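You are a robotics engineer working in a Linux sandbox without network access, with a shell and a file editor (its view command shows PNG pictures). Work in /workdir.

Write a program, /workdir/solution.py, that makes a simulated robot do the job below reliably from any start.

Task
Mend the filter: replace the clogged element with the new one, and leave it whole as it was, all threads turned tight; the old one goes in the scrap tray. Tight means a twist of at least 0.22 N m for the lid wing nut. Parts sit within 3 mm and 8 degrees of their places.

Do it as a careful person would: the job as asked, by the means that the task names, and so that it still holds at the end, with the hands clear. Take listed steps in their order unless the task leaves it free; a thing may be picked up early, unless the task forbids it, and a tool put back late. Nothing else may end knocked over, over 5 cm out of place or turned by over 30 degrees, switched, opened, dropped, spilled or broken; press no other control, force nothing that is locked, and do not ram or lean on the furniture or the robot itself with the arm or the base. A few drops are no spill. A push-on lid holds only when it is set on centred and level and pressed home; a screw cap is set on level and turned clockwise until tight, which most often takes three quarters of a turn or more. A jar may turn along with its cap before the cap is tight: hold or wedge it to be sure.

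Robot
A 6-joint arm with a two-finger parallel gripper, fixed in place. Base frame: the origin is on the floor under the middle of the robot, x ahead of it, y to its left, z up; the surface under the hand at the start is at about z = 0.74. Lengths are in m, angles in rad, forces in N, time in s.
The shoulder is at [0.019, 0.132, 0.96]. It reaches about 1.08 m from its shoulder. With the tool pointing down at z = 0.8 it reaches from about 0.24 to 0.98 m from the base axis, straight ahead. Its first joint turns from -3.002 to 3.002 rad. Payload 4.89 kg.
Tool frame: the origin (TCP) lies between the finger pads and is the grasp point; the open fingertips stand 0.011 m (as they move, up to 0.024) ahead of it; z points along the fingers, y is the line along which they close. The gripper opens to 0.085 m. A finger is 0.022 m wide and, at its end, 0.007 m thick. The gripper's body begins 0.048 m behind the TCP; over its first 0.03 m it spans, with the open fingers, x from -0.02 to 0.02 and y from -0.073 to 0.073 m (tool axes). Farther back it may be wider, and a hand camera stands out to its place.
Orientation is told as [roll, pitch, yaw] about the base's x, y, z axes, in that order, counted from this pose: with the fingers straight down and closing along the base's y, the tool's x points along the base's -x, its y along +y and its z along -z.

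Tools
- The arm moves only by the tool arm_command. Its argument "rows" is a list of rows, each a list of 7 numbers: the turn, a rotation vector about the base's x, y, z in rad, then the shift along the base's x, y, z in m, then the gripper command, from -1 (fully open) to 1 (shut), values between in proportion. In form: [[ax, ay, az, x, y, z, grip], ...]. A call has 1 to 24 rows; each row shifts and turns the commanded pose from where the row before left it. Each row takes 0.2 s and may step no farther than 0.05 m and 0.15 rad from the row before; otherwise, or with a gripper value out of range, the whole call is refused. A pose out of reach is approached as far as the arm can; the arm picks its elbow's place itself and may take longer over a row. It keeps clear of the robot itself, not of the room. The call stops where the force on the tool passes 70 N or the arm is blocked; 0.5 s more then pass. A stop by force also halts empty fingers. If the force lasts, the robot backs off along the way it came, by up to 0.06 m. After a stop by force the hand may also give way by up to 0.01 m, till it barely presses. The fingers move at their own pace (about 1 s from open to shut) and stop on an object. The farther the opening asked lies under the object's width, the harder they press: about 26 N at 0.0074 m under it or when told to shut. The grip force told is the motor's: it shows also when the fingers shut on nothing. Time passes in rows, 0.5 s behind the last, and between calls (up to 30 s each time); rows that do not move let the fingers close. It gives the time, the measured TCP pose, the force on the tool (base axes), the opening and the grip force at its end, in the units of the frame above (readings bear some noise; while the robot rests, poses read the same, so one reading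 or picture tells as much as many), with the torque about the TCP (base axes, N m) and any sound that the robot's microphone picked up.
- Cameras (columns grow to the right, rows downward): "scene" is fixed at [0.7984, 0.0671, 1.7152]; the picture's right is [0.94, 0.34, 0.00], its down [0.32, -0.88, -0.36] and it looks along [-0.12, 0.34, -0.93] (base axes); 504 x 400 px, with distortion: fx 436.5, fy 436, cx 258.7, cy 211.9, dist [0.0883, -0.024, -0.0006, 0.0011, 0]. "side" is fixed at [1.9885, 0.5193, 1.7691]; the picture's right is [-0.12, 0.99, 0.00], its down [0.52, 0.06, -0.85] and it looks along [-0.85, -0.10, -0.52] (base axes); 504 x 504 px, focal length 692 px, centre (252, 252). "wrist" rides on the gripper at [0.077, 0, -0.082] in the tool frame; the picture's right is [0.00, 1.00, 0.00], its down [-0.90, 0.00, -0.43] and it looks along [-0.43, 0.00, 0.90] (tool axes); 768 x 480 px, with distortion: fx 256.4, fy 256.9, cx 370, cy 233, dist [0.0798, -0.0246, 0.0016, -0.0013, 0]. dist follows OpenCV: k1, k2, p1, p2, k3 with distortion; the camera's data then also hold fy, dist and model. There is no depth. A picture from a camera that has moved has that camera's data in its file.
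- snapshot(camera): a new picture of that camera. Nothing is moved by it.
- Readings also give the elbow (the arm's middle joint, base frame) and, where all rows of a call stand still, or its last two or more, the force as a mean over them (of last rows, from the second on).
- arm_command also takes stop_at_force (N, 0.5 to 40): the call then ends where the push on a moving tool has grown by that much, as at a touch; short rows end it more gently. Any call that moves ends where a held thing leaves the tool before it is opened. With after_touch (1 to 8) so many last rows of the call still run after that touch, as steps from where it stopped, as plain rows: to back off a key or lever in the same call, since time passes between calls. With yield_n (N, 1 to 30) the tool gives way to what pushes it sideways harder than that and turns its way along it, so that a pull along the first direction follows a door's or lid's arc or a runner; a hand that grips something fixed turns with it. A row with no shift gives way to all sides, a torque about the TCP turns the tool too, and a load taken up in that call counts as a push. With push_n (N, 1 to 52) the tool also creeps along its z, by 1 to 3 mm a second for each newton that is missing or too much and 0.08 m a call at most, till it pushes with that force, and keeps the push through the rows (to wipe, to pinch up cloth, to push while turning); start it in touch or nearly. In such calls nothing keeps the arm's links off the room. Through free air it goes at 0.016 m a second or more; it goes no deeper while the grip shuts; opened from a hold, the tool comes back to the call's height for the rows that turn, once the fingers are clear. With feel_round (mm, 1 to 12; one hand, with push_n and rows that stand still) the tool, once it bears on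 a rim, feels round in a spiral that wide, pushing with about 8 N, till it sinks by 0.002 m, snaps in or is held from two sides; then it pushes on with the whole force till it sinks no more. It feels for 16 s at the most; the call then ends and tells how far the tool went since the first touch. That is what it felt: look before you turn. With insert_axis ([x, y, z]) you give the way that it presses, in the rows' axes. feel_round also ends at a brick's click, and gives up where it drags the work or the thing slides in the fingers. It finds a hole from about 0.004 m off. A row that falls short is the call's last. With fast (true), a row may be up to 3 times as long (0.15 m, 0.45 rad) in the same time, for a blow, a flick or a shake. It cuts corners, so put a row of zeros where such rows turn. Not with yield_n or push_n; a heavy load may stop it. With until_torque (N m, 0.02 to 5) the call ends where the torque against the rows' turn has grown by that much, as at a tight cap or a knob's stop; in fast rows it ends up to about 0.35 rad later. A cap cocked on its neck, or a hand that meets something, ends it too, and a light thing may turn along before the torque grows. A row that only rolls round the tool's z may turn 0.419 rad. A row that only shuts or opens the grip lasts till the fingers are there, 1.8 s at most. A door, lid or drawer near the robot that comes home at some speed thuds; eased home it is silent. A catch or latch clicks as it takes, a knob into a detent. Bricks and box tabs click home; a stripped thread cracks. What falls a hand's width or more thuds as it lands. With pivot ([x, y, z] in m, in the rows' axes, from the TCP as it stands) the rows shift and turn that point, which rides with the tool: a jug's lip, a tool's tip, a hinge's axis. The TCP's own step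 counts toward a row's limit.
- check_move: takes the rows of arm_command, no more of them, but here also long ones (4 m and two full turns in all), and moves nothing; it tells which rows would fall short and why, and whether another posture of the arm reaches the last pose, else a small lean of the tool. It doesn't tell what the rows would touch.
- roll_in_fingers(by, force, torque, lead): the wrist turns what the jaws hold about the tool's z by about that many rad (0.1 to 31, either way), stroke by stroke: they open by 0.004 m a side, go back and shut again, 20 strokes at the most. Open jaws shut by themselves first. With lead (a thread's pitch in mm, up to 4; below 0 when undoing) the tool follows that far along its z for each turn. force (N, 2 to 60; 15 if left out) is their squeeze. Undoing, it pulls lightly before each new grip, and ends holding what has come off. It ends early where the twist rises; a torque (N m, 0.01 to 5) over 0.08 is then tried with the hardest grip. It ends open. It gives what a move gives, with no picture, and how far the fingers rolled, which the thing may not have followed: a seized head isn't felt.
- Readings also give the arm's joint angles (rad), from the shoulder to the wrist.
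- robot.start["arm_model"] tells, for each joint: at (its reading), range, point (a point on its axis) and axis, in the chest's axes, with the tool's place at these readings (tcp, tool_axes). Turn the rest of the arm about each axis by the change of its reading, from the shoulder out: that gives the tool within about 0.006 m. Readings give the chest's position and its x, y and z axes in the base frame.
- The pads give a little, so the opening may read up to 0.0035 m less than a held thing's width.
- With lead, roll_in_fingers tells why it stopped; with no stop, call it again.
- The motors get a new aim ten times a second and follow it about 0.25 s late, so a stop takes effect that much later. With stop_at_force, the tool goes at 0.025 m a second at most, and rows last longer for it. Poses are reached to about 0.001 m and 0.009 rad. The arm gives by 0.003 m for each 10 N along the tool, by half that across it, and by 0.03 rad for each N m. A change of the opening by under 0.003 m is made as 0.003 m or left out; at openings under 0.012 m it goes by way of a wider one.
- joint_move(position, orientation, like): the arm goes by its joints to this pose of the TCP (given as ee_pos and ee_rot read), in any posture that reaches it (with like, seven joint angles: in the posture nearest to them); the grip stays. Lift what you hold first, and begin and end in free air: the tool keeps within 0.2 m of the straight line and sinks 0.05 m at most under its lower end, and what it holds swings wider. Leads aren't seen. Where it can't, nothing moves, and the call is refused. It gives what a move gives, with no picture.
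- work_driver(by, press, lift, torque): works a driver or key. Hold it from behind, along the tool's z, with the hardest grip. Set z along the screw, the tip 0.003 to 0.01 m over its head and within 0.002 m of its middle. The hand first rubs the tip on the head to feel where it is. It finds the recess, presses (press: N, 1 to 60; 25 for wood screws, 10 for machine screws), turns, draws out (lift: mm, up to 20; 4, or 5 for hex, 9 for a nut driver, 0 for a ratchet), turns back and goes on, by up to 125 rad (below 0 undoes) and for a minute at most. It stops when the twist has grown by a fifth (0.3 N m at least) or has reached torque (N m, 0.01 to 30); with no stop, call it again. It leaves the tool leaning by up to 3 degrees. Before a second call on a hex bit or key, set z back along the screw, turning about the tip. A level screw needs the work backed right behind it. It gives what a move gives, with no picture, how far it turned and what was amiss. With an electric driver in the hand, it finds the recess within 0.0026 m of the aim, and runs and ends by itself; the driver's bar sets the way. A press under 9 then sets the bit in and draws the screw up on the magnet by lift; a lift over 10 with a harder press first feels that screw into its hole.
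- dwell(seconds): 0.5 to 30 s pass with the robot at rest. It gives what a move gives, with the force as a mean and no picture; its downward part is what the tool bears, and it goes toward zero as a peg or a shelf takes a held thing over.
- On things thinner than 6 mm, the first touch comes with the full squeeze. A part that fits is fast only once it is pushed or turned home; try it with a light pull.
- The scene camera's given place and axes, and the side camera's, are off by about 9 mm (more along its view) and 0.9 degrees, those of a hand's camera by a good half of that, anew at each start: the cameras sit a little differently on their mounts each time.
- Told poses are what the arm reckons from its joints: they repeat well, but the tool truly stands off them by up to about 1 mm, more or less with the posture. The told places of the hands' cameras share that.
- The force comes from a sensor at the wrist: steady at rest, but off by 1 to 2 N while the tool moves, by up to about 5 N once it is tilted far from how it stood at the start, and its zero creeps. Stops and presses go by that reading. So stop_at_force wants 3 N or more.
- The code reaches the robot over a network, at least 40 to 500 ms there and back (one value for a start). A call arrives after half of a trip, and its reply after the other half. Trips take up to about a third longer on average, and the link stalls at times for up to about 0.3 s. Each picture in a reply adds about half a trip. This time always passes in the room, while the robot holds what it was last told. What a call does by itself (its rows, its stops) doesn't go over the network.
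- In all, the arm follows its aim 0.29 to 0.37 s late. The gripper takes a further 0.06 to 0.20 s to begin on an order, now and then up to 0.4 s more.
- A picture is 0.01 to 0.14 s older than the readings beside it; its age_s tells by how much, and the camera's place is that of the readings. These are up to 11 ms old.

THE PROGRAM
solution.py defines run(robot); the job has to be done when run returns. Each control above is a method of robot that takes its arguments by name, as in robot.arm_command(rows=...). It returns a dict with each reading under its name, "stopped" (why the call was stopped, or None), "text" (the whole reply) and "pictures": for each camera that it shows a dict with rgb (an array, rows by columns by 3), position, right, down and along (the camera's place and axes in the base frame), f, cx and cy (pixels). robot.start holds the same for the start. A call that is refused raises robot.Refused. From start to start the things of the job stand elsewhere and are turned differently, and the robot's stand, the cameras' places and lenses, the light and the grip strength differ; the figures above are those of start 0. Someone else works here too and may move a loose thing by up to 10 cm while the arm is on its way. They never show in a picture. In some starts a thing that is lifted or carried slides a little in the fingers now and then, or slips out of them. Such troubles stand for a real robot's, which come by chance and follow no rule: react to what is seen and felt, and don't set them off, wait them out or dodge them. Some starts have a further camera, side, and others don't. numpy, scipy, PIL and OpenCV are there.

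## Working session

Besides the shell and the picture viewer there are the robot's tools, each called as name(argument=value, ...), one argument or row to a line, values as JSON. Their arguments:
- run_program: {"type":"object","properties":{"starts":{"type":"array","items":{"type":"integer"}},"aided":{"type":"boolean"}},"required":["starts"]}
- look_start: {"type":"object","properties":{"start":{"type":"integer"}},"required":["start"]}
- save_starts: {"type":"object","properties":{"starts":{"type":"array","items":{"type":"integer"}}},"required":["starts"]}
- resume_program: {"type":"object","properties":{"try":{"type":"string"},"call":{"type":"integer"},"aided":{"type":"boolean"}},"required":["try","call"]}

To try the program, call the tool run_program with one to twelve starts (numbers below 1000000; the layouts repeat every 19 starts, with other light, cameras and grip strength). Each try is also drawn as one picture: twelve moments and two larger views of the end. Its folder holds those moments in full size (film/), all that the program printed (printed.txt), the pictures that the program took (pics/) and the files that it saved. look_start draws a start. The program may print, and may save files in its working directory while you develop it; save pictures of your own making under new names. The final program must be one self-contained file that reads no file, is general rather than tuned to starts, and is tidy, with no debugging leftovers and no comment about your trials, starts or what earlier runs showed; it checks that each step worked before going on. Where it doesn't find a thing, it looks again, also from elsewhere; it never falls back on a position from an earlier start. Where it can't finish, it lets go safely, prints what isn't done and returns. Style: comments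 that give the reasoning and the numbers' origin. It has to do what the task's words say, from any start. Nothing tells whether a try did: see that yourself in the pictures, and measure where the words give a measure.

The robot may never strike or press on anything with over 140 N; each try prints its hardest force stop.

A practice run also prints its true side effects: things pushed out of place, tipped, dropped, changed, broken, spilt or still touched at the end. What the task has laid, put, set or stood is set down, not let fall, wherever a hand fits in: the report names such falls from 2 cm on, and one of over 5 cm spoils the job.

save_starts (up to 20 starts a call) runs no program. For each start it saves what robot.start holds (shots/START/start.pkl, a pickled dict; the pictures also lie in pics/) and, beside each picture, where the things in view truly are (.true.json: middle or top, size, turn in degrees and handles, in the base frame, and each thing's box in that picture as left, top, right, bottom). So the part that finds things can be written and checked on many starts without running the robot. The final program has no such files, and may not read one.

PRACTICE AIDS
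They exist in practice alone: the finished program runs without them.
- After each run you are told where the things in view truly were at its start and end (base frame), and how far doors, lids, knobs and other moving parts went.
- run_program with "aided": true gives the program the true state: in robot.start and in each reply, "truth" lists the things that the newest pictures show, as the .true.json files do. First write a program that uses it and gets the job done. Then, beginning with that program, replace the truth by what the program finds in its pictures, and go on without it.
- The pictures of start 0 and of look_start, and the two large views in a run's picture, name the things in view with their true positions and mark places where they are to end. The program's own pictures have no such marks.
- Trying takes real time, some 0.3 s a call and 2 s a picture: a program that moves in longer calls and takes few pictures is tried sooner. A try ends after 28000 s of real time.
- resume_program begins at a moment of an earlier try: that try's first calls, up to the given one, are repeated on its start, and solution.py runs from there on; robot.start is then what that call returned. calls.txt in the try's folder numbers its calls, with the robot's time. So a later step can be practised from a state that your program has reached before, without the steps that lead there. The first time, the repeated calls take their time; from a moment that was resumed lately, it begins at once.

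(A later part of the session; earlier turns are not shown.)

```bash
cd /workdir && cat src/i_handler.py
```

```text
# ----------------------------------------------------------------------------- handling parts

FLATTEST = np.radians(65)     # the hand's greatest lean near the bench: beyond it the wrist touches


class Grip(NamedTuple):
    tool: np.ndarray    # the tool's pose in the part's frame
    width: float
    opening: float      # of the fingers on the way in and out
    exact: bool         # whether it keeps the part as it is, or may jostle it
    working: bool       # whether the part can be fitted with it
    raising: bool       # whether it can be stood up with it


PLAYS = (20 * MM, 0), (9 * MM, 0.6)     # how much wider than the part the fingers open, and the cost of that


def lift_for(part, T, width, opening):
    """How far a leaning hand at T has to be raised for its fingers to clear what the part rests on."""
    return max(0, part.floor + 0.8 * MM - lowest(placed(T, fingers(width) + fingers(opening))))


def exact_grips(part):
    """The ways to take a part by its holds as it stands or lies, each with its cost."""
    kind = part.kind
    for hold, spin in itertools.product(kind.holds, np.arange(0, 2 * PI, kind.period or PI / 12)):
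        width = hold.width * MM
        for pitch, (play, cost) in itertools.product(np.radians(hold.pitches), PLAYS):
            G = (pose(turn=spin * Z) @ pose(np.array(hold.at) * MM, hold.turn) @ pose(turn=pitch * Y) @ DOWN
                 @ pose((hold.depth * MM - tip_reach(width)) * Z))
            T, opening = part.T @ G, min(width + play, 0.085)
            if -T[2, 2] > np.cos(0.7) and (lift := lift_for(part, T, width, opening)) < 5 * MM:
                working, raising = hold is kind.holds[0] and pitch == 0, abs(pitch) - kind.rock < FLATTEST
                cost += 0 if working else 1.5 + 1.5 * pitch ** 2 + 2 * abs(T[2, 1]) + 100 * lift
                yield cost, Grip(inverse(part.T) @ shifted(T, lift * Z), width, opening, True, working, raising)


def rough_grips(part, aside):
    """Grips across a part from all sides, so far beside its middle; good only for moving it into the open."""
    outline = skin(placed(part.T, part.kind.shape), 8 * MM)
    leans = [0 * X] + [lean * (np.cos(a) * X + np.sin(a) * Y) for lean in (0.25, 0.5, 0.75)
                       for a in np.arange(0, 2 * PI, PI / 8)]
    for lean, yaw, (play, cost) in itertools.product(leans, np.arange(0, 2 * PI, PI / 8), PLAYS):
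        T = tool_pose(part.middle, yaw, lean)
        across = (outline - part.middle) @ T[:3, 1]
        width, opening = np.ptp(across), np.ptp(across) + play
        if opening < 0.085:
            T = T @ pose((aside, across.max() - width / 2, 8 * MM - tip_reach(width)))
            T = shifted(T, lift_for(part, T, width, opening) * Z)
            # Both fingertips have to come below the part's middle.
            if max(lowest([finger]) for finger in placed(T, fingers(width)[::2])) < part.middle[2] - 2 * MM:
                cost += 2 * length(lean) + 3 * abs(T[2, 1])
                yield cost, Grip(inverse(part.T) @ T, width, opening, False, False, False)


def apart(A, B):
    """How far two poses differ; a turn counts as the way it moves a point 30 mm out."""
    return length(A[:3, 3] - B[:3, 3]) + 30 * MM * length(turn_between(A, B))


class Handler:
    """Finds parts, takes them and puts them down, keeping the hand and the arm clear of the rest."""
    ROOM = 12 * MM      # kept on the way from place to place
    HOVER = 55 * MM     # from this far off, a held part goes in under guard

    def __init__(self, robot):
        self.arm, self.scene = Arm(robot), Scene()
        self.bench = None
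        self.held = self.grip = self.vouched = None

    # ------------------------------------------------------------------------- planning

    def load_spheres(self):
        return spheres_of(placed(self.held.local, self.held.kind.shape), 8 * MM, 0) if self.held else np.zeros((0, 4))

    def route(self, goal):
        """The lowest clear way to a tool pose, as three legs: up, across and down. None if there is none."""
        arm, solids = self.arm, self.scene.solids()
        (target,), (reached,) = arm.linkage.solve([goal])
        roll = (target - arm.joints) @ (1, 0, 0, 0, 0, -1)
        spheres = np.vstack([hand_spheres(max(arm.width, arm.opening)), self.load_spheres()])

        def room(poses, first, last):
            joints, fine = arm.linkage.solve(poses, np.linspace(first, last, len(poses)), spare=0.03)
            swept = np.vstack([moved_spheres(poses, spheres), arm.linkage.spheres(joints)])
            return min(gaps(solids, swept).min(), (swept[:, 2] - swept[:, 3]).min() - self.scene.z) if fine.all() else -1

        if not reached or room([goal], target, target) < 1 * MM:
            return None
        # Where the way begins or ends close to something, it must at least come no closer.
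        needs = [min(self.ROOM, room([T], q, q) - 1 * MM) for T, q in ((arm.T, arm.joints), (goal, target))]
        A, B = arm.T, goal
        for z in np.arange(max(A[2, 3], B[2, 3]), self.scene.z + 0.55, 0.02):
            # Far out the arm can't rise much; the way across then slopes.
            higher = [shifted(T, Z * (z - T[2, 3])) for T in (A, B)]
            _, fine = arm.linkage.solve(higher, np.array([arm.joints, target]), spare=0.1)
            A, B = np.where(fine[:, None, None], higher, (A, B))
            if (room(line(A, B, 15 * MM, roll), arm.joints, target) >= self.ROOM
                    and room(line(arm.T, A, 15 * MM), arm.joints, arm.joints) >= needs[0]
                    and room(line(B, goal, 15 * MM), target, target) >= needs[1]):
                return line(arm.T, A, BRISK), line(A, B, BRISK, roll), line(B, goal, BRISK)

    def travel(self, goals):
        """Goes to the first of the goals to which there is a way."""
        legs = next(filter(None, map(self.route, goals)), None)
        if not legs:
            raise Setback('there is no clear way for the arm')
        for leg in legs:
            # One call for each leg, since the arm cuts the corners within a call.
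            if apart(leg[0], leg[-1]) > 1 * MM or len(leg) > 2:
                self.arm.follow(leg)

    def choose(self, options, spheres, solids, wrist=None):
        """Of (cost, result, tool poses) options, the total cost and result of the best that the arm can do.

        spheres gives the hand's spheres for a result. wrist is the wanted angle of the last joint.
        """
        linkage, best = self.arm.linkage, (np.inf, None)
        if not options:
            return best
        poses = np.array([option[2] for option in options])
        joints, reached = (x.reshape(poses.shape[:2] + x.shape[1:]) for x in linkage.solve(poses.reshape(-1, 4, 4)))
        turn = abs(joints[:, 0, 5] - (self.arm.joints[5] / 2 if wrist is None else wrist))
        stretch = np.maximum(0.9 - joints[:, 0, 2], 0)
        costs = np.array([option[0] for option in options]) + turn * (0.02 if wrist is None else 0.3) + 2 * stretch
        for i in np.argsort(costs):
            if reached[i].all() and costs[i] < best[0]:
                swept = np.vstack([moved_spheres(poses[i], spheres(options[i][1])), linkage.spheres(joints[i])])
                cost = costs[i] + crowding(solids, swept)
                if cost < best[0] and (swept[:, 2] - swept[:, 3]).min() > self.scene.z - 1 * MM:
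                    best = cost, options[i][1]
        return best

    def choose_grip(self, part, grips, wrist=None):
        options = [(cost, grip, [backed(part.T @ grip.tool, by) for by in (0, 20 * MM, 50 * MM)])
                   for cost, grip in grips]
        return self.choose(options, lambda grip: hand_spheres(grip.opening), self.scene.solids(), wrist)[1]

    def choose_spin(self, T, spins, solids, load, wrist=None):
        """The best way round for the held part to stand at T, with room to let go, as a cost and a pose."""
        spheres, options = np.vstack([hand_spheres(self.grip.opening), load]), []
        for spin in spins:
            spun = turned(T, spin * Z, self.held.kind.middle(T))
            tool = self.over(spun, 0)
            options.append((0, spun, [tool, shifted(tool, self.HOVER * Z), backed(tool, 0.06)]))
        return self.choose(options, lambda _: spheres, solids, wrist)

    def choose_spot(self, barred):
        """Where on the bench to put the held part: close by, well inland, and with room round it.

        It is stood up if the grip allows that, or else laid where the next grip will allow it. If it was
        found leaning on something, there may be no such place; then it is left to settle anywhere.
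        """
        part, bench = self.held, self.bench
        solids, load, probe = self.scene.solids() + barred, self.load_spheres(), Part(part.kind)
        as_held = shifted(part.T, -np.r_[part.middle[:2], part.floor])
        ways = [(np.eye(4), not self.grip.working)] * int(self.grip.raising) + [(as_held, True), (as_held, False)]
        spots = bench.grid[::8, ::8].reshape(-1, 3)
        size = (part.kind.radius + part.kind.foot) / 2
        room = np.minimum(bench.at(bench.room, spots) + 0.01, distance(solids, spots + 0.02 * Z)) - size
        inland = bench.at(bench.inland, spots) - part.kind.radius
        costs = (2 * length((spots - part.middle)[:, :2])
                 + 25 * np.maximum(0.04 - room, 0) + 20 * np.maximum(0.06 - inland, 0))
        order = [i for i in np.argsort(costs) if min(room[i], inland[i]) > 5 * MM]
        for rest, regrip in ways:
            choices, barren = [], []
            for i in order:
                if len(choices) > 20 or any(cost < costs[i] for cost, _ in choices):
                    break
                if any(length(spots[i] - other) < 0.035 for other in barren):
                    continue
                cost, T = self.choose_spin(shifted(rest, spots[i]), np.arange(0, 2 * PI, PI / 8), solids, load)
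                if T is not None and regrip:
                    probe.put(T)
                    better = [(c, grip) for c, grip in exact_grips(probe)
                              if (grip.working if upright(T) else grip.raising)]
                    T = T if self.choose_grip(probe, better) else None
                if T is None:
                    barren.append(spots[i])
                else:
                    choices.append((cost + costs[i], T))
            if choices:
                return min(choices, key=lambda choice: choice[0])[1]
        raise Unfinished(f'there is no room for the {part.kind.name} on the bench')

    # ------------------------------------------------------------------------- looking

    def look(self):
        """A picture. If it shows that the held part has slid in the fingers, that is noted."""
        view, part = self.arm.look(), self.held
        if part:
            # The pads leave it free to slide along the tool's x and z and to turn about y and z.
            T, slack = part.T, (3 * MM, 0.5 * MM, 3 * MM, 0.01, 0.08, 0.1)
            for reach in (10, 6):
                T, support = fit_edges(part.kind.shape, T, [view], [], slack, self.arm.T[:3, :3], reach)
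            # One picture only tells motion across the line of sight; there, fits scatter by up to 2 mm.
            before, after = (carry(U, skin(part.kind.shape, 0.02)) for U in (part.T, T))
            if length(np.cross(after - before, unit(before - view.eye))).mean() > 2.5 * MM and support > 0.4:
                part.put(T, self.arm)
                self.grip = self.grip._replace(tool=inverse(part.local), working=False)
            view.hand += placed(part.T, part.kind.shape)
        return view

    def vantages(self, point, height, turn, pitch=0.0):
        """Tool poses over a point, and then ever farther from that. turn counts from the arm's heading."""
        hanging = self.held.local[2, 3] if self.held else 0
        for up, back in sorted(itertools.product((0, 0.04, 0.08, 0.14, 0.22), (0, 0.05, 0.1, 0.18, 0.3, 0.45)), key=sum):
            at = np.r_[point[:2] - back * unit(point[:2]), self.scene.z + height + up + hanging]
            yaw = self.arm.linkage.solve([tool_pose(at, heading(at))])[0][0, 0] + turn
            yield pose(at, yaw * Z) @ pose(turn=pitch * Y) @ DOWN

    def look_from(self, point, height, turn, pitch=0.0):
        self.travel(self.vantages(point, height, turn, pitch))
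        return self.look()

    def confirm(self, part, views):
        """Whether a part is where it was thought to be. If not, its pose is new and the hand may have moved."""
        before = part.T
        if part.on and not self.confirm(part.on, views):
            return False
        if part.kind.faint and not upright(before) and self.scene.colour(part, before, views[-1]) > 0.4:
            return True
        if self.scene.track(part, views):
            return apart(before, part.T) < 5 * MM
        if part is not self.vouched:
            self.find(part)
            return False
        return True

    def places(self, part, centre):
        """Where near centre a part may have come to rest, as (centre, radius, height)."""
        return [(centre, 0.17, self.scene.z)]

    def seats(self, part):
        """Seats into which a part may have fallen, as (pose, what that is on)."""
        return []

    def sightings(self, part, centre):
        """Looks round a place from three sides, and yields (pose, what it is on) for the part.

        The surest come first, and those in which it leans on something only after all others.
        """
        scene, bench = self.scene, self.bench
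        views = [self.look_from(centre, 0.21, turn) for turn in (-2, 0, 2)]
        for propped in (False, True):
            # Beside the bench there are shadows and fittings enough to resemble a part in some pose.
            loose = [(T, None) for T in scene.candidates(part, views, self.places(part, centre), propped)
                     if not propped or bench.at(bench.inland, T[:3, 3]) > 0]
            found = []
            for T, on in ([] if propped else self.seats(part)) + loose[:3]:
                scene.add(part, T, on)
                found.append((*scene.measure(part, views, ALL_SPINS if on and not part.kind.keyed else None), on))
                scene.drop(part)
            yield from [(T, on) for T, sureness, on in sorted(found, key=lambda f: -f[1]) if sureness][:3]

    def find(self, part):
        """Looks for a part round the place where it was last known, and then in wider rings.

        If it turns out not to have moved, it is vouched for: one poor view of it doesn't count again.
        """
        scene, before, last = self.scene, part.T, part.middle
        rings = [last + r * np.array([np.cos(a), np.sin(a), 0])
                 for r, n in ((0.17, 6), (0.36, 10)) for a in np.arange(n) * 2 * PI / n]
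        scene.drop(part)
        for centre in [last] + [c for c in rings if self.bench.at(self.bench.inland, c) > 0]:
            if not any(map(self.route, self.vantages(centre, 0.21, -2))):
                continue
            for T, on in self.sightings(part, centre):
                scene.add(part, T, on)
                height = part.middle[2] - scene.z + part.kind.height / 2 + 0.07
                if scene.track(part, [self.look_from(part.middle, height, turn) for turn in (1, -1)]):
                    self.vouched = part if length((before - part.T)[:3, 3]) < 4 * MM else None
                    return
                scene.drop(part)
        raise Unfinished(f'the {part.kind.name} is nowhere to be seen')

    # ------------------------------------------------------------------------- taking and putting

    def clear_of(self, part):
        """How far back from its grip the hand has its fingertips 10 mm clear of the part."""
        outline = carry(inverse(self.grip.tool), skin(part.kind.shape, 0.02))
        return tip_reach(self.grip.opening) - outline[:, 2].min() + 10 * MM

    def reach(self, part, wrist=None):
        """Brings the open fingers round a part.

        Someone may move it at any moment, so it is looked at from above, from close by and once more
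        when the fingers are round it, and the approach begins afresh if it has moved. For a part that
        is to be turned, wrist is the wanted angle of the last joint.
        """
        arm = self.arm
        for _ in range(8):
            grip = self.choose_grip(part, [(c, g) for c, g in exact_grips(part) if g.working or wrist is None], wrist)
            for aside in () if part.on else (0, 5 * MM, -5 * MM):
                grip = grip or self.choose_grip(part, rough_grips(part, aside))
            if grip is None:
                raise Unfinished(f'the hand cannot get at the {part.kind.name} where it is')
            self.grip, arm.opening = grip, grip.opening
            clear = self.clear_of(part)
            self.travel(backed(part.T @ grip.tool, clear + more) for more in (0.05, 0.03, 0.08, 0.01))
            views, hover = [self.look()], arm.T
            if not self.confirm(part, views):
                continue
            if not arm.ease(backed(part.T @ grip.tool, clear), 5):
                views.append(self.look())
                if not (self.confirm(part, views[1:]) and self.confirm(part, views)):
                    continue
                if not arm.ease(part.T @ grip.tool, 4, creep=8 * MM):
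                    if part.on or part is self.vouched or self.scene.colour(part, part.T, self.look()) > 0.2:
                        return
            arm.go(hover, GUARDED)
            self.find(part.on or part)
        raise Setback(f'the fingers did not get round the {part.kind.name}')

    def squeeze(self, part):
        self.arm.grip(0)
        self.vouched = None
        # The pads give, so the opening reads up to 3.5 mm less than the part's width.
        least = self.grip.width - 4 * MM if self.grip.exact else 2 * MM
        if not least < self.arm.width < self.grip.width + (2.5 if self.grip.working else 5) * MM:
            if not part.on:
                self.scene.drop(part)       # it isn't as it was thought to be, and has to be found afresh
            raise Setback(f'the fingers did not close on the {part.kind.name}')

    def take(self, part):
        """Notes that the gripped part now goes with the hand. The pads have centred it between them."""
        self.scene.drop(part)
        part.put(part.T, self.arm)
        part.local[1, 3] -= (part.local @ self.grip.tool)[1, 3]
        self.held, self.arm.held_width = part, self.arm.width

    def pick(self, part):
        self.reach(part)
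        self.squeeze(part)
        clear = shifted(self.arm.T, (part.kind.draw + 0.02) * Z) if part.on else backed(self.arm.T, 0.04)
        self.take(part)
        self.arm.go(clear, GUARDED)

    def fetch(self, part):
        """Takes a part with its working grip. If it lies or is hard to get at, it is first stood elsewhere."""
        for _ in range(6):
            self.pick(part)
            if self.grip.working:
                return
            self.park()
        raise Unfinished(f'the {part.kind.name} could not be stood up and taken squarely')

    def let_go(self, T, on=None):
        """Leaves the held part to rest at the height and tilt of the pose T, draws back, and sees that it stays."""
        part, arm = self.held, self.arm
        self.scene.add(part, part.kind.levelled(arm.T @ inverse(self.over(T, 0)) @ T, T), on)
        self.held = self.vouched = None
        arm.grip(self.grip.opening)
        arm.retreat(self.clear_of(part) + 0.04)
        self.confirm(part, [self.look()])

    def over(self, T, height):
        """The tool's pose that has the held part this high over the pose T.

        Where the hand would lean too far for that, the part is tipped onto the edge of its foot, from
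        where it rocks upright. And the fingers, if they reach lower than the part, stay above the bench.
        """
        kind, tool = self.held.kind, T @ inverse(self.held.local)
        if -tool[2, 2] < np.cos(FLATTEST):
            ahead = unit(tool[:3, 2] * (1, 1, 0))
            tool = turned(tool, kind.rock * np.cross(Z, ahead), T[:3, 3] + kind.foot * ahead)
        sunk = self.scene.z - lowest(placed(tool, fingers(self.grip.width) + fingers(self.grip.opening)))
        return shifted(tool, Z * (height + max(sunk, 0)))

    def set_down(self, T):
        """Stands the held part at T. It is let go only if it is felt to bear on something at that height."""
        self.travel([self.over(T, self.HOVER)])
        self.look()
        touched = self.arm.ease(self.over(T, -6 * MM), 4, creep=16 * MM)
        if touched and self.arm.T[2, 3] < self.over(T, 8 * MM)[2, 3]:
            self.let_go(T)
        else:
            self.arm.go(self.over(T, self.HOVER), GUARDED)
        return self.held is None

    def reserved(self):
        """Solids that stand for room that will be needed later."""
        return []

    def park(self):
        barred = self.reserved()
        for _ in range(4):
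            spot = self.choose_spot(barred)
            if self.set_down(spot):
                return
            barred += placed(spot, [cylinder(30, (0, 25))])
        raise Unfinished(f'the {self.held.kind.name} found no footing on the bench')

    def insert(self, guide, seat, wrist=None):
        """Lowers the held part into a seat, given in the guide's frame, until it is felt to be home."""
        arm, part = self.arm, self.held
        spins = np.arange(0, 2 * PI, PI if part.kind.keyed else PI / 12)
        _, T = self.choose_spin(guide.T @ seat, spins, self.scene.solids(), np.zeros((0, 4)), wrist)
        if T is None:
            raise Unfinished(f'the hand has no room to fit the {part.kind.name}')
        seat, draw = inverse(guide.T) @ T, part.kind.draw
        for _ in range(4):
            self.travel(self.over(guide.T @ seat, draw + more) for more in (0.035, 0.05))
            views = [self.look()]
            if self.confirm(guide, views):
                arm.ease(self.over(guide.T @ seat, draw + 0.012), 4)
                views.append(self.look())
                if self.confirm(guide, views[1:]) and self.confirm(guide, views):
                    break
        else:
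            raise Setback(f'the {guide.kind.name} does not keep still')
        if not self.grip.working:
            raise Setback(f'the {part.kind.name} slid in the fingers')
        T = guide.T @ seat
        arm.go(self.over(T, draw + 3 * MM), 2 * CREEP)
        arm.ease(self.over(T, -4 * MM), 4, creep=1)
        near = min(draw / 2, 3.5 * MM)      # a slide too small to be seen may account for 3.5 mm
        if part.T[2, 3] > T[2, 3] + near:
            # It bears on a rim: feel round for the opening, then go on down from there.
            arm.send([STILL] * 3, push_n=6, feel_round=3)
            if part.T[2, 3] > T[2, 3] + near:
                arm.ease(shifted(arm.T, Z * (T[2, 3] - 4 * MM - part.T[2, 3])), 4, creep=1)
        if abs(part.T[2, 3] - T[2, 3]) > near:
            raise Setback(f'the {part.kind.name} did not go home')
        return T
```

```bash
cd /workdir && cat src/j_job.py src/b_shapes.py src/h_scene.py
```

```text
# ----------------------------------------------------------------------------- the job

class Job(Handler):
    """The steps of the leaflet: nuts, lid, spring and element off, the new element in, and back again."""
    # Views as (height over the bench, turn, pitch). The high ones clear anything on the bench. The
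    # turns and pitches differ widely, because only that tells the camera's place on the hand.
    HIGH_VIEWS = (0.36, 0, 0), (0.34, -1.2, 0.4), (0.36, -2.4, 0), (0.34, -1.2, -0.3), (0.34, 0.4, 0.4), \
        (0.36, 1.5, 0), (0.34, 2.4, 0.3)
    LOW_VIEWS = (0.21, 2.4, 0), (0.21, 1.1, 0.3), (0.21, -0.5, 0)
    THREAD = 4.5 * MM       # from where a nut's thread takes down to the lid
    HALF_TURN = 0.5 * MM    # the thread's pitch is 1 mm
    PASSING = 50 * MM       # the opening at which the pads pass round the wings
    WING_PLAY = 0.38        # how far the pads turn on a nut's hub before they bear on its wings
    # Twists in N m. 0.22 is asked for; at about 0.6 the filter, which stands loose, swings round the stud.
    FIRM, TIGHT, SWINGING = 0.3, 0.45, 0.5

    def __init__(self, robot):
        super().__init__(robot)
        self.housing, self.lid, self.spring, self.old, self.new, self.tray = (
            Part(KINDS[name]) for name in ('housing', 'lid', 'spring', 'old', 'new', 'tray'))
        self.nuts = [Part(KINDS['nut']) for _ in STUDS]

    # ------------------------------------------------------------------------- the first look round

    def survey(self):
        arm, scene = self.arm, self.scene
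        views = [arm.view(picture) for name, picture in arm.robot.start['pictures'].items() if name != 'side']
        found = search(KINDS['closed'], views, [], arm.T[:3, 3], 0.6, scene.z)
        centres = [T[:3, 3] for T, _, _ in found[:2]] + [arm.T[:3, 3]]
        centres += [0.65 * np.array([np.cos(a), np.sin(a), 0]) for a in (0, 0.7, -0.7)]
        for centre in centres:
            views = [self.look_from(centre, *view) for view in self.HIGH_VIEWS]
            cloud = self.calibrate(views)
            found = search(KINDS['closed'], views, [], centre, 0.5, scene.z)
            if found and found[0][1] + found[0][2] > 0.95:
                break
        else:
            raise Unfinished('the filter is nowhere to be seen')
        T = found[0][0]
        if length((T[:3, 3] - centre)[:2]) > 0.1:
            views += [self.look_from(T[:3, 3], *view) for view in self.HIGH_VIEWS]
            cloud = self.calibrate(views)
        scene.leaflet = find_leaflet(cloud, T[:3, 3], scene.z)
        scene.add(self.housing, T)
        for part, seat in ((self.old, ELEMENT_SEAT), (self.spring, ELEMENT_SEAT @ SPRING_SEAT), (self.lid, LID_SEAT),
                           *zip(self.nuts, STUDS)):
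            scene.add(part, T @ seat, self.housing)
        views += [self.look_from(T[:3, 3], *view) for view in self.LOW_VIEWS]
        self.calibrate(views)
        T, _ = fit_edges(KINDS['closed'].shape, T, views, [], (5 * MM, 5 * MM, 5 * MM, 0.001, 0.001, 0.1))
        # The fit's height scatters by 0.5 mm, so a smaller difference from the told one means nothing.
        scene.z += (T[2, 3] - scene.z) * (abs(T[2, 3] - scene.z) > 1.5 * MM)
        self.housing.put(pose((*T[:2, 3], scene.z), heading(T[:3, 0]) * Z))
        self.bench = Bench(views, T[:3, 3], scene.z)
        for nut in self.nuts:
            if not scene.track(nut, views[-3:], ALL_SPINS):
                raise Unfinished('a wing nut is not on its stud')
        for part in (self.tray, self.new):
            guesses = scene.candidates(part, views, [(T[:3, 3], 0.45, scene.z)])
            scene.add(part, guesses[0] if guesses else self.housing.T)
            if not guesses:
                self.find(part)

    def calibrate(self, views):
        self.arm.mount, cloud = calibrate(views)
        for view in views:
            view.mount = self.arm.mount
        return cloud

    def places(self, part, centre):
        """Besides the bench: the tray's floor, the housing's plate, and the top of the lid or element."""
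        housing, tray, z = self.housing.T[:3, 3], self.tray.T[:3, 3], self.scene.z
        more = [(tray, 0.09, z + 4 * MM), (housing, 0.08, z + 8 * MM)] if part.kind.radius < 0.03 else []
        if part.kind.height < 0.03:
            more += [(housing, 0.04, z + (138 if self.lid.on is self.housing else 120) * MM)]
        return super().places(part, centre) + [place for place in more if length((place[0] - centre)[:2]) < 0.2]

    def seats(self, part):
        taken = [other.local[:3, 3] for other in self.scene.parts if other.on is self.housing]
        if part in self.nuts:
            seats = [shifted(stud, up * self.THREAD * Z) for stud in STUDS for up in (0, 0.5, 1)]
        else:
            seats = {self.lid: [LID_SEAT], self.spring: [ELEMENT_SEAT @ SPRING_SEAT],
                     self.old: [ELEMENT_SEAT], self.new: [ELEMENT_SEAT]}.get(part, [])
        return [(self.housing.T @ seat, self.housing) for seat in seats
                if all(length(seat[:3, 3] - other) > 8 * MM for other in taken)]

    def reserved(self):
        return placed(self.tray.T @ TRAY_FLOOR, self.old.kind.shape) if self.old.on else []

    # ------------------------------------------------------------------------- the wing nuts

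    def turn_back(self, by, before, z):
        """Lets go of a nut and turns the open hand back for the next stroke, which is at the height z.

        A hand that was beside the stud's axis has been pulled across it by the half turn since the
        pose before. The axis lies halfway, and the next stroke is made there.
        """
        arm = self.arm
        pulled = (arm.T - before)[:3, 3] * (1, 1, 0)
        arm.grip(self.PASSING)
        arm.roll(by)
        shift = pulled / 2 + Z * (z - arm.T[2, 3])
        if length(shift) > 0.4 * MM:
            arm.shift(shift)

    def lift_off(self, nut, unloaded):
        """Takes the gripped nut off its stud if the thread has let go of it, and tells whether it has."""
        arm, standing, gripping = self.arm, nut.T, self.arm.T
        arm.shift(3 * MM * Z)
        # Drawn up by 3 mm, a nut that is still on its thread pulls back with about 5 N.
        if arm.lift_force < unloaded - 2.5:
            arm.shift(-3 * MM * Z)
            return False
        # Its wings trail the hand by anything up to WING_PLAY.
        nut.put(turned(arm.T @ inverse(self.grip.tool), -self.WING_PLAY / 2 * Z))
        self.take(nut)
        if not arm.ease(backed(arm.T, 0.012), 6, creep=1):
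            arm.go(backed(arm.T, 0.02), GUARDED)
            return True
        # It binds, and would wedge fast if it were pushed back down.
        arm.ease(gripping, 3, creep=1)
        self.scene.add(nut, standing, self.housing)
        self.held = None
        raise Setback('a wing nut binds on its stud')

    def unscrew(self, nut):
        """Undoes a nut by half turns, after each of which its wings stand as they did, and takes it off."""
        arm = self.arm
        self.reach(nut, wrist=1.6)      # undoing turns the last joint down, so begin high in its range
        for stroke in range(20):
            unloaded, risen = arm.lift_force, (nut.local - STUDS[0])[2, 3]
            self.squeeze(nut)
            if risen > 0.7 * self.THREAD and self.lift_off(nut, unloaded):
                return
            before, turn = arm.T, PI + 0.8 * self.WING_PLAY * (stroke == 0)
            if arm.roll(turn, 0.3, until_torque=self.SWINGING):
                raise Setback('a wing nut is jammed')
            nut.local[2, 3] += min(self.HALF_TURN, self.THREAD - risen)
            self.turn_back(-turn, before, (nut.T @ self.grip.tool)[2, 3])
        raise Unfinished('a wing nut does not come off')

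    def screw_on(self, nut, stud):
        """Sets a nut on its stud and runs it down by half turns until it meets the lid."""
        arm = self.arm
        self.fetch(nut)
        T = self.insert(self.housing, shifted(stud, self.THREAD * Z), wrist=-2.5)
        # From here on the stud holds the nut, and the hand turns about the stud's axis.
        axis = nut.T[:2, 3]
        self.scene.add(nut, T, self.housing)
        self.held = None
        arm.grip(self.grip.opening)
        arm.go(tool_pose((*axis, (T @ self.grip.tool)[2, 3]), lean_and_yaw(arm.T)[1]))
        for stroke in range(14):
            self.squeeze(nut)
            if stroke < 2:
                arm.shift(-1 * MM * Z)      # some 2 N, so that the thread takes
            before = arm.T
            if arm.roll(-PI, 0.2, until_torque=0.15) or arm.twist > 0.15:
                break
            nut.local[2, 3] = max(nut.local[2, 3] - self.HALF_TURN, stud[2, 3])
            self.turn_back(PI, before, (nut.T @ self.grip.tool)[2, 3])
        else:
            raise Setback('a wing nut did not take its thread')
        if stroke < 5:
            raise Setback('a wing nut stuck on its way down')
        self.tighten(nut, self.housing.T @ stud)

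    def tighten(self, nut, seat):
        """Turns the gripped nut on in small steps until it is tight, and lets go of it."""
        arm, twists = self.arm, [0]
        # Each step adds 0.06 N m. If six bring a firm twist no further, the filter is turning along.
        while twists[-1] < self.TIGHT and sum(twist > self.FIRM for twist in twists) < 6:
            if len(twists) > 40:
                raise Setback('a wing nut does not get tight')
            if arm.joints[5] > arm.linkage.range[5, 1] - 0.2:
                self.turn_back(PI, arm.T, arm.T[2, 3])
                self.squeeze(nut)
            arm.roll(-0.08)
            twists.append(arm.twist)
        T = turned(arm.T @ inverse(self.grip.tool), self.WING_PLAY * Z)
        self.scene.add(nut, turned(seat, Z * turn_between(seat, T)[2]), self.housing)
        arm.grip(self.grip.opening)
        arm.retreat(0.07)
        self.confirm(nut, [self.look()])

    # ------------------------------------------------------------------------- the steps

    def take_off(self, part):
        if part in self.nuts and part.on:
            self.unscrew(part)
        else:
            self.pick(part)
        self.park()

    def scrap(self):
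        self.fetch(self.old)
        for _ in range(4):
            _, T = self.choose_spin(self.tray.T @ TRAY_FLOOR, np.arange(0, 2 * PI, PI / 12), self.scene.solids(),
                                    np.zeros((0, 4)))
            if T is None:
                raise Unfinished('the hand has no room over the scrap tray')
            self.travel([self.over(T, self.HOVER)])
            if self.confirm(self.tray, [self.look()]) and self.set_down(T):
                break
        if self.held or abs(carry(inverse(self.tray.T), self.old.middle)[:2]).max() > 0.05:
            raise Setback('the clogged element is not in the scrap tray')

    def fit(self, part, guide, seat):
        self.fetch(part)
        self.let_go(self.insert(guide, seat), self.housing)
        if part.on is not self.housing:
            raise Setback(f'the {part.kind.name} did not stay in its seat')

    def fit_lid(self):
        """The lid hides the spring, and one that slipped may have knocked it off: so look first."""
        if self.lid.on:
            self.take_off(self.lid)
        if self.spring.on:
            self.confirm(self.spring, [self.look_from(self.housing.middle, 0.2, 0)])
        if not self.spring.on:
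            self.fit(self.spring, self.new, SPRING_SEAT)
        self.fit(self.lid, self.housing, LID_SEAT)

    def fit_nut(self, nut, stud):
        if nut.on:
            self.take_off(nut)
        self.screw_on(nut, stud)

    def steps(self):
        first, second = self.nuts
        return [('finding the parts', self.survey),
                ('taking off the first wing nut', lambda: self.take_off(first)),
                ('taking off the second wing nut', lambda: self.take_off(second)),
                ('taking off the lid', lambda: self.take_off(self.lid)),
                ('taking off the spring', lambda: self.take_off(self.spring)),
                ('putting the clogged element in the scrap tray', self.scrap),
                ('fitting the new element', lambda: self.fit(self.new, self.housing, ELEMENT_SEAT)),
                ('fitting the spring', lambda: self.fit(self.spring, self.new, SPRING_SEAT)),
                ('fitting the lid', self.fit_lid),
                ('tightening the first wing nut', lambda: self.fit_nut(first, STUDS[0])),
                ('tightening the second wing nut', lambda: self.fit_nut(second, STUDS[1]))]

    def withdraw(self):
        """Draws the hand back until it, and what it holds, is clear of everything."""
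        arm = self.arm
        if self.held and not arm.held_width:
            self.held.put(self.held.T)
            self.held = None
        if self.grip and not self.held:
            arm.grip(self.grip.opening)
        spheres = np.vstack([hand_spheres(arm.width), self.load_spheres()])
        for by in np.arange(0.03, 0.17, 0.01):
            if gaps(self.scene.solids(), moved_spheres([backed(arm.T, by)], spheres)).min() > self.ROOM:
                break
        arm.retreat(by)

    def recover(self):
        """After a setback: a part still held is stood on the bench, one that was lost is found again."""
        self.withdraw()
        if self.held:
            self.park()
        for part in (self.housing, self.tray, self.lid, self.old, self.new, self.spring, *self.nuts):
            if self.bench and part not in self.scene.parts:
                self.find(part)

    def attempt(self, step):
        setback = None
        for _ in range(6):
            try:
                if setback:
                    self.recover()
                return step()
            except Setback as reason:
                setback = reason
        raise Unfinished(setback)

    def leave(self):
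        """Ends with nothing in the hand, and the hand well above the work."""
        try:
            self.withdraw()
            if self.held:
                self.park()
            self.arm.opening = 0.085
            self.look_from(self.arm.T[:3, 3], 0.3, 0)
        except (Setback, Unfinished) as reason:
            print(f'The hand could not be cleared: {reason}.')


def run(robot):
    job = Job(robot)
    steps = job.steps()
    try:
        while steps:
            job.attempt(steps[0][1])
            steps.pop(0)
        print('The filter is mended.')
    except (Unfinished, robot.Refused) as reason:
        print(f'Stopped, because {reason}. Not done: {"; ".join(name for name, _ in steps)}.')
    job.leave()


# ----------------------------------------------------------------------------- shapes

BOTH = (1, -1)
HOUSING = [
    box((-65.3, 65.3), (-45.5, 45.5), (0.5, 8), 'green'),                       # plate
    cylinder(33, (8, 100), 'green'),                                            # bowl
    cylinder(27.3, (100, 100.1), 'any'),                                        # its mouth
    box((-12, 12), (-53, 53), (28, 52), 'any', False),                          # ports
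    *[box((32 * i, 69 * i), (-10.9, 10.9), (91, 99), 'green') for i in BOTH],   # ears
    *[cylinder(4, (100, 150.3), 'any', x=58 * i) for i in BOTH]]                # studs
LID = [
    cylinder(34, (1.2, 33), 'green'),
    cylinder(30.5, (33, 38.1), 'green', False),
    cylinder(31, (38.1, 38.3), 'green'),
    cylinder(20, (38, 43), 'green', False),
    cylinder(13, (46, 56), 'any'),                                              # breather cap
    *[cylinder(10.9, (2, 35.5), 'green', x=58 * i) for i in BOTH],              # bosses
    *[cylinder(5.3, (36, 36.1), 'any', x=58 * i) for i in BOTH],                # their holes
    *[box((33 * i, 49 * i), (-4, 4), (2, 32), 'green') for i in BOTH]]          # webs
NUT = [
    cylinder(8, (0, 10.2), 'steel'),
    cylinder(4.5, (10.2, 10.3), 'any'),
    *[box((4.2 * i, 19.2 * i), (-1.8, 1.8), (5.8, 15), 'steel', False, -0.86 * i * Y) for i in BOTH],   # wings
    *[box((13.3 * i, 19.7 * i), (-1.8, 1.8), (12.5, 20.8), 'steel') for i in BOTH]]                     # their tips
SPRING = [cylinder(10.4, (0, 12.7), 'steel'), cylinder(8.4, (12.7, 12.8), 'any')]


def element(pleats, caps):
    return [cylinder(24.6, (94.5, 108), caps), cylinder(6.3, (108, 111.6), caps),
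            cylinder(24.2, (3.5, 94.5), pleats), cylinder(24.4, (0, 3.5), caps)]


TRAY = [box((-75, 75), (-65, 65), (0, 4), 'red', False),
        *[box((72 * i, 75 * i), (-65, 65), (0, 35), 'red') for i in BOTH],
        *[box((-75, 75), (62 * i, 65 * i), (0, 35), 'red') for i in BOTH]]


def tip_reach(width):
    return np.interp(width, (0, 0.02, 0.05, 0.07, 0.085), (0.024, 0.0235, 0.020, 0.016, 0.011))


def fingers(width):
    """The fingers at an opening, in the tool's frame."""
    w, tip = width / 2 / MM, tip_reach(width) / MM
    return [s for i in BOTH for s in (box((-11, 11), (w * i, (w + 7) * i), (tip - 38, tip)),
                                      box((-8, 8), ((w + 7) * i, (w + 14) * i), (tip - 38, tip - 6)))]


def knuckles(width):
    """The links behind the fingers, and the gripper's body."""
    w, tip = width / 2 / MM, tip_reach(width) / MM
    links = [s for i in BOTH for s in (box((-14, 14), ((w + 2) * i, (w + 26) * i), (tip - 55, tip - 36)),
                                       box((-20, 20), (min(w, 12) * i, (w * 0.4 + 56) * i), (-90, tip - 55)))]
    return links + [box((-22, 22), (-40, 40), (-80, -48)), cylinder(40, (-150, -72))]


WRIST = [box((38, 100), (-30, 30), (-118, -76)), box((-55, -38), (-20, 20), (-150, -95))]   # camera, cable box
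BENCH_HEIGHT = 0.74


# ----------------------------------------------------------------------------- what is where

class Part:
    """A thing of the job. If it is on another part or in the hand, it moves with that."""

    def __init__(self, kind):
        self.kind, self.on, self.local = kind, None, np.eye(4)

    def put(self, T, on=None):
        self.on, self.local = on, T if on is None else inverse(on.T) @ T

    @property
    def T(self):
        return self.local if self.on is None else self.on.T @ self.local

    @property
    def middle(self):
        return self.kind.middle(self.T)

    @property
    def floor(self):
        """The height of what it rests on."""
        return self.T[2, 3] if upright(self.T) else lowest(placed(self.T, self.kind.shape))


def spheres_of(solids, step, radius):
    points = skin(solids, step)
    return np.c_[points, np.full(len(points), radius)]


def moved_spheres(poses, spheres):
    return np.vstack([np.c_[carry(T, spheres[:, :3]), spheres[:, 3]] for T in poses])


def hand_spheres(width):
    """The hand's surface: the fingers finely, the rest coarsely and with 4 mm to spare."""
    return np.vstack([spheres_of(fingers(width), 6 * MM, 0), spheres_of(knuckles(width) + WRIST, 16 * MM, 4 * MM)])


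def gaps(solids, spheres, limit=0.04):
    """Each solid's distance from the nearest of the spheres (x, y, z, radius), up to the limit."""
    found = []
    for s in solids:
        reach = abs(s.frame[:3, :3]) @ s.half + limit
        near = spheres[spheres[:, 2] - spheres[:, 3] < s.frame[2, 3] + reach[2]]
        near = near[(abs(near[:, :3] - s.frame[:3, 3]) < reach + near[:, 3:]).all(1)]
        found.append((distance([s], near[:, :3]) - near[:, 3]).min(initial=limit))
    return np.array(found + [limit])


def crowding(solids, spheres):
    """0 if the spheres have 15 mm of room all round, more as they have less, endless if they touch."""
    room = gaps(solids, spheres)
    return np.inf if room.min() < 0.5 * MM else (np.maximum(1 - room / (15 * MM), 0) ** 2).sum()


class Scene:
    """What is known of the bench and the things on it. A part that is held or lost isn't listed."""

    def __init__(self):
        self.z, self.parts, self.leaflet = BENCH_HEIGHT, [], []

    def add(self, part, T, on=None):
        self.drop(part)
        self.parts.append(part)
        part.put(T, on)

    def drop(self, part):
        self.parts = [other for other in self.parts if other is not part]

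    def solids(self, without=None):
        kept = [part for part in self.parts if part is not without]
        return self.leaflet + [s for part in kept if part.on is None or part.on in kept
                               for s in placed(part.T, part.kind.shape)]

    def whole(self, part):
        """The part's kind, with what sits on it. That has play of its own, so its edges don't count."""
        paints = {s.paint for s in part.kind.shape}
        riders = [s._replace(sharp=False, paint=s.paint if s.paint in paints else 'any')
                  for other in self.parts if other.on is part for s in placed(other.local, other.kind.shape)]
        return part.kind._replace(shape=part.kind.shape + riders)

    def colour(self, part, T, view):
        shape = self.whole(part).shape
        return match(view, clue_maps(view, shape, self.solids(part))[0], placed(T, shape), 2 * MM)[0]

    def measure(self, part, views, spins=None):
        """The part's pose as the pictures show it, a few mm from where it is thought to be, and how surely.

        A part that is there has a third or more of its edges borne out, bare bench a quarter at most.
        Its colour has to agree too, except in a seat, where too little of it may show.
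        """
        shape, others = self.whole(part).shape, self.solids(part)
        slack = (part.kind.play,) * 2 + RESTING[2:] if part.on else RESTING
        fits = [fit_edges(shape, turned(part.T, spin * Z, part.middle), views, others, slack)
                for spin in (part.kind.spins() if spins is None else spins)]
        T, support = fit_edges(shape, max(fits, key=lambda fit: fit[1])[0], views, others, slack)
        there = support > 0.3 and (bool(part.on) or any(support + self.colour(part, T, view) > 0.65 for view in views))
        return part.kind.levelled(T, part.T), support * there

    def track(self, part, views, spins=None):
        """Whether the pictures show the part where it is thought to be; if so, its pose is set right."""
        T, sureness = self.measure(part, views, spins)
        if sureness:
            part.put(T, part.on)
        return sureness > 0

    def candidates(self, part, views, places, propped=False):
        """Likely poses of a part, the best first. places are (centre, radius, height) to look in."""
        kind, others = self.whole(part), self.solids(part)
        found = [(colour + support, T) for place in places
                 for T, colour, support in search(kind, views, others, *place, propped)
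                 if colour + support > 0.8 and distance(others, skin(placed(T, kind.shape), 0.01)).min() > -3 * MM]
        poses = []
        for _, T in sorted(found, key=lambda f: -f[0]):
            if all(length(carry(T, Z * kind.height) - carry(U, Z * kind.height)) > 6 * MM for U in poses):
                poses.append(T)
        # Of the two ways round that look alike, the one it had before keeps its riders where they are.
        return [T @ pose(turn=kind.period * Z) if upright(T) and T[:3, 0] @ part.T[:3, 0] < 0 else T for T in poses]
```

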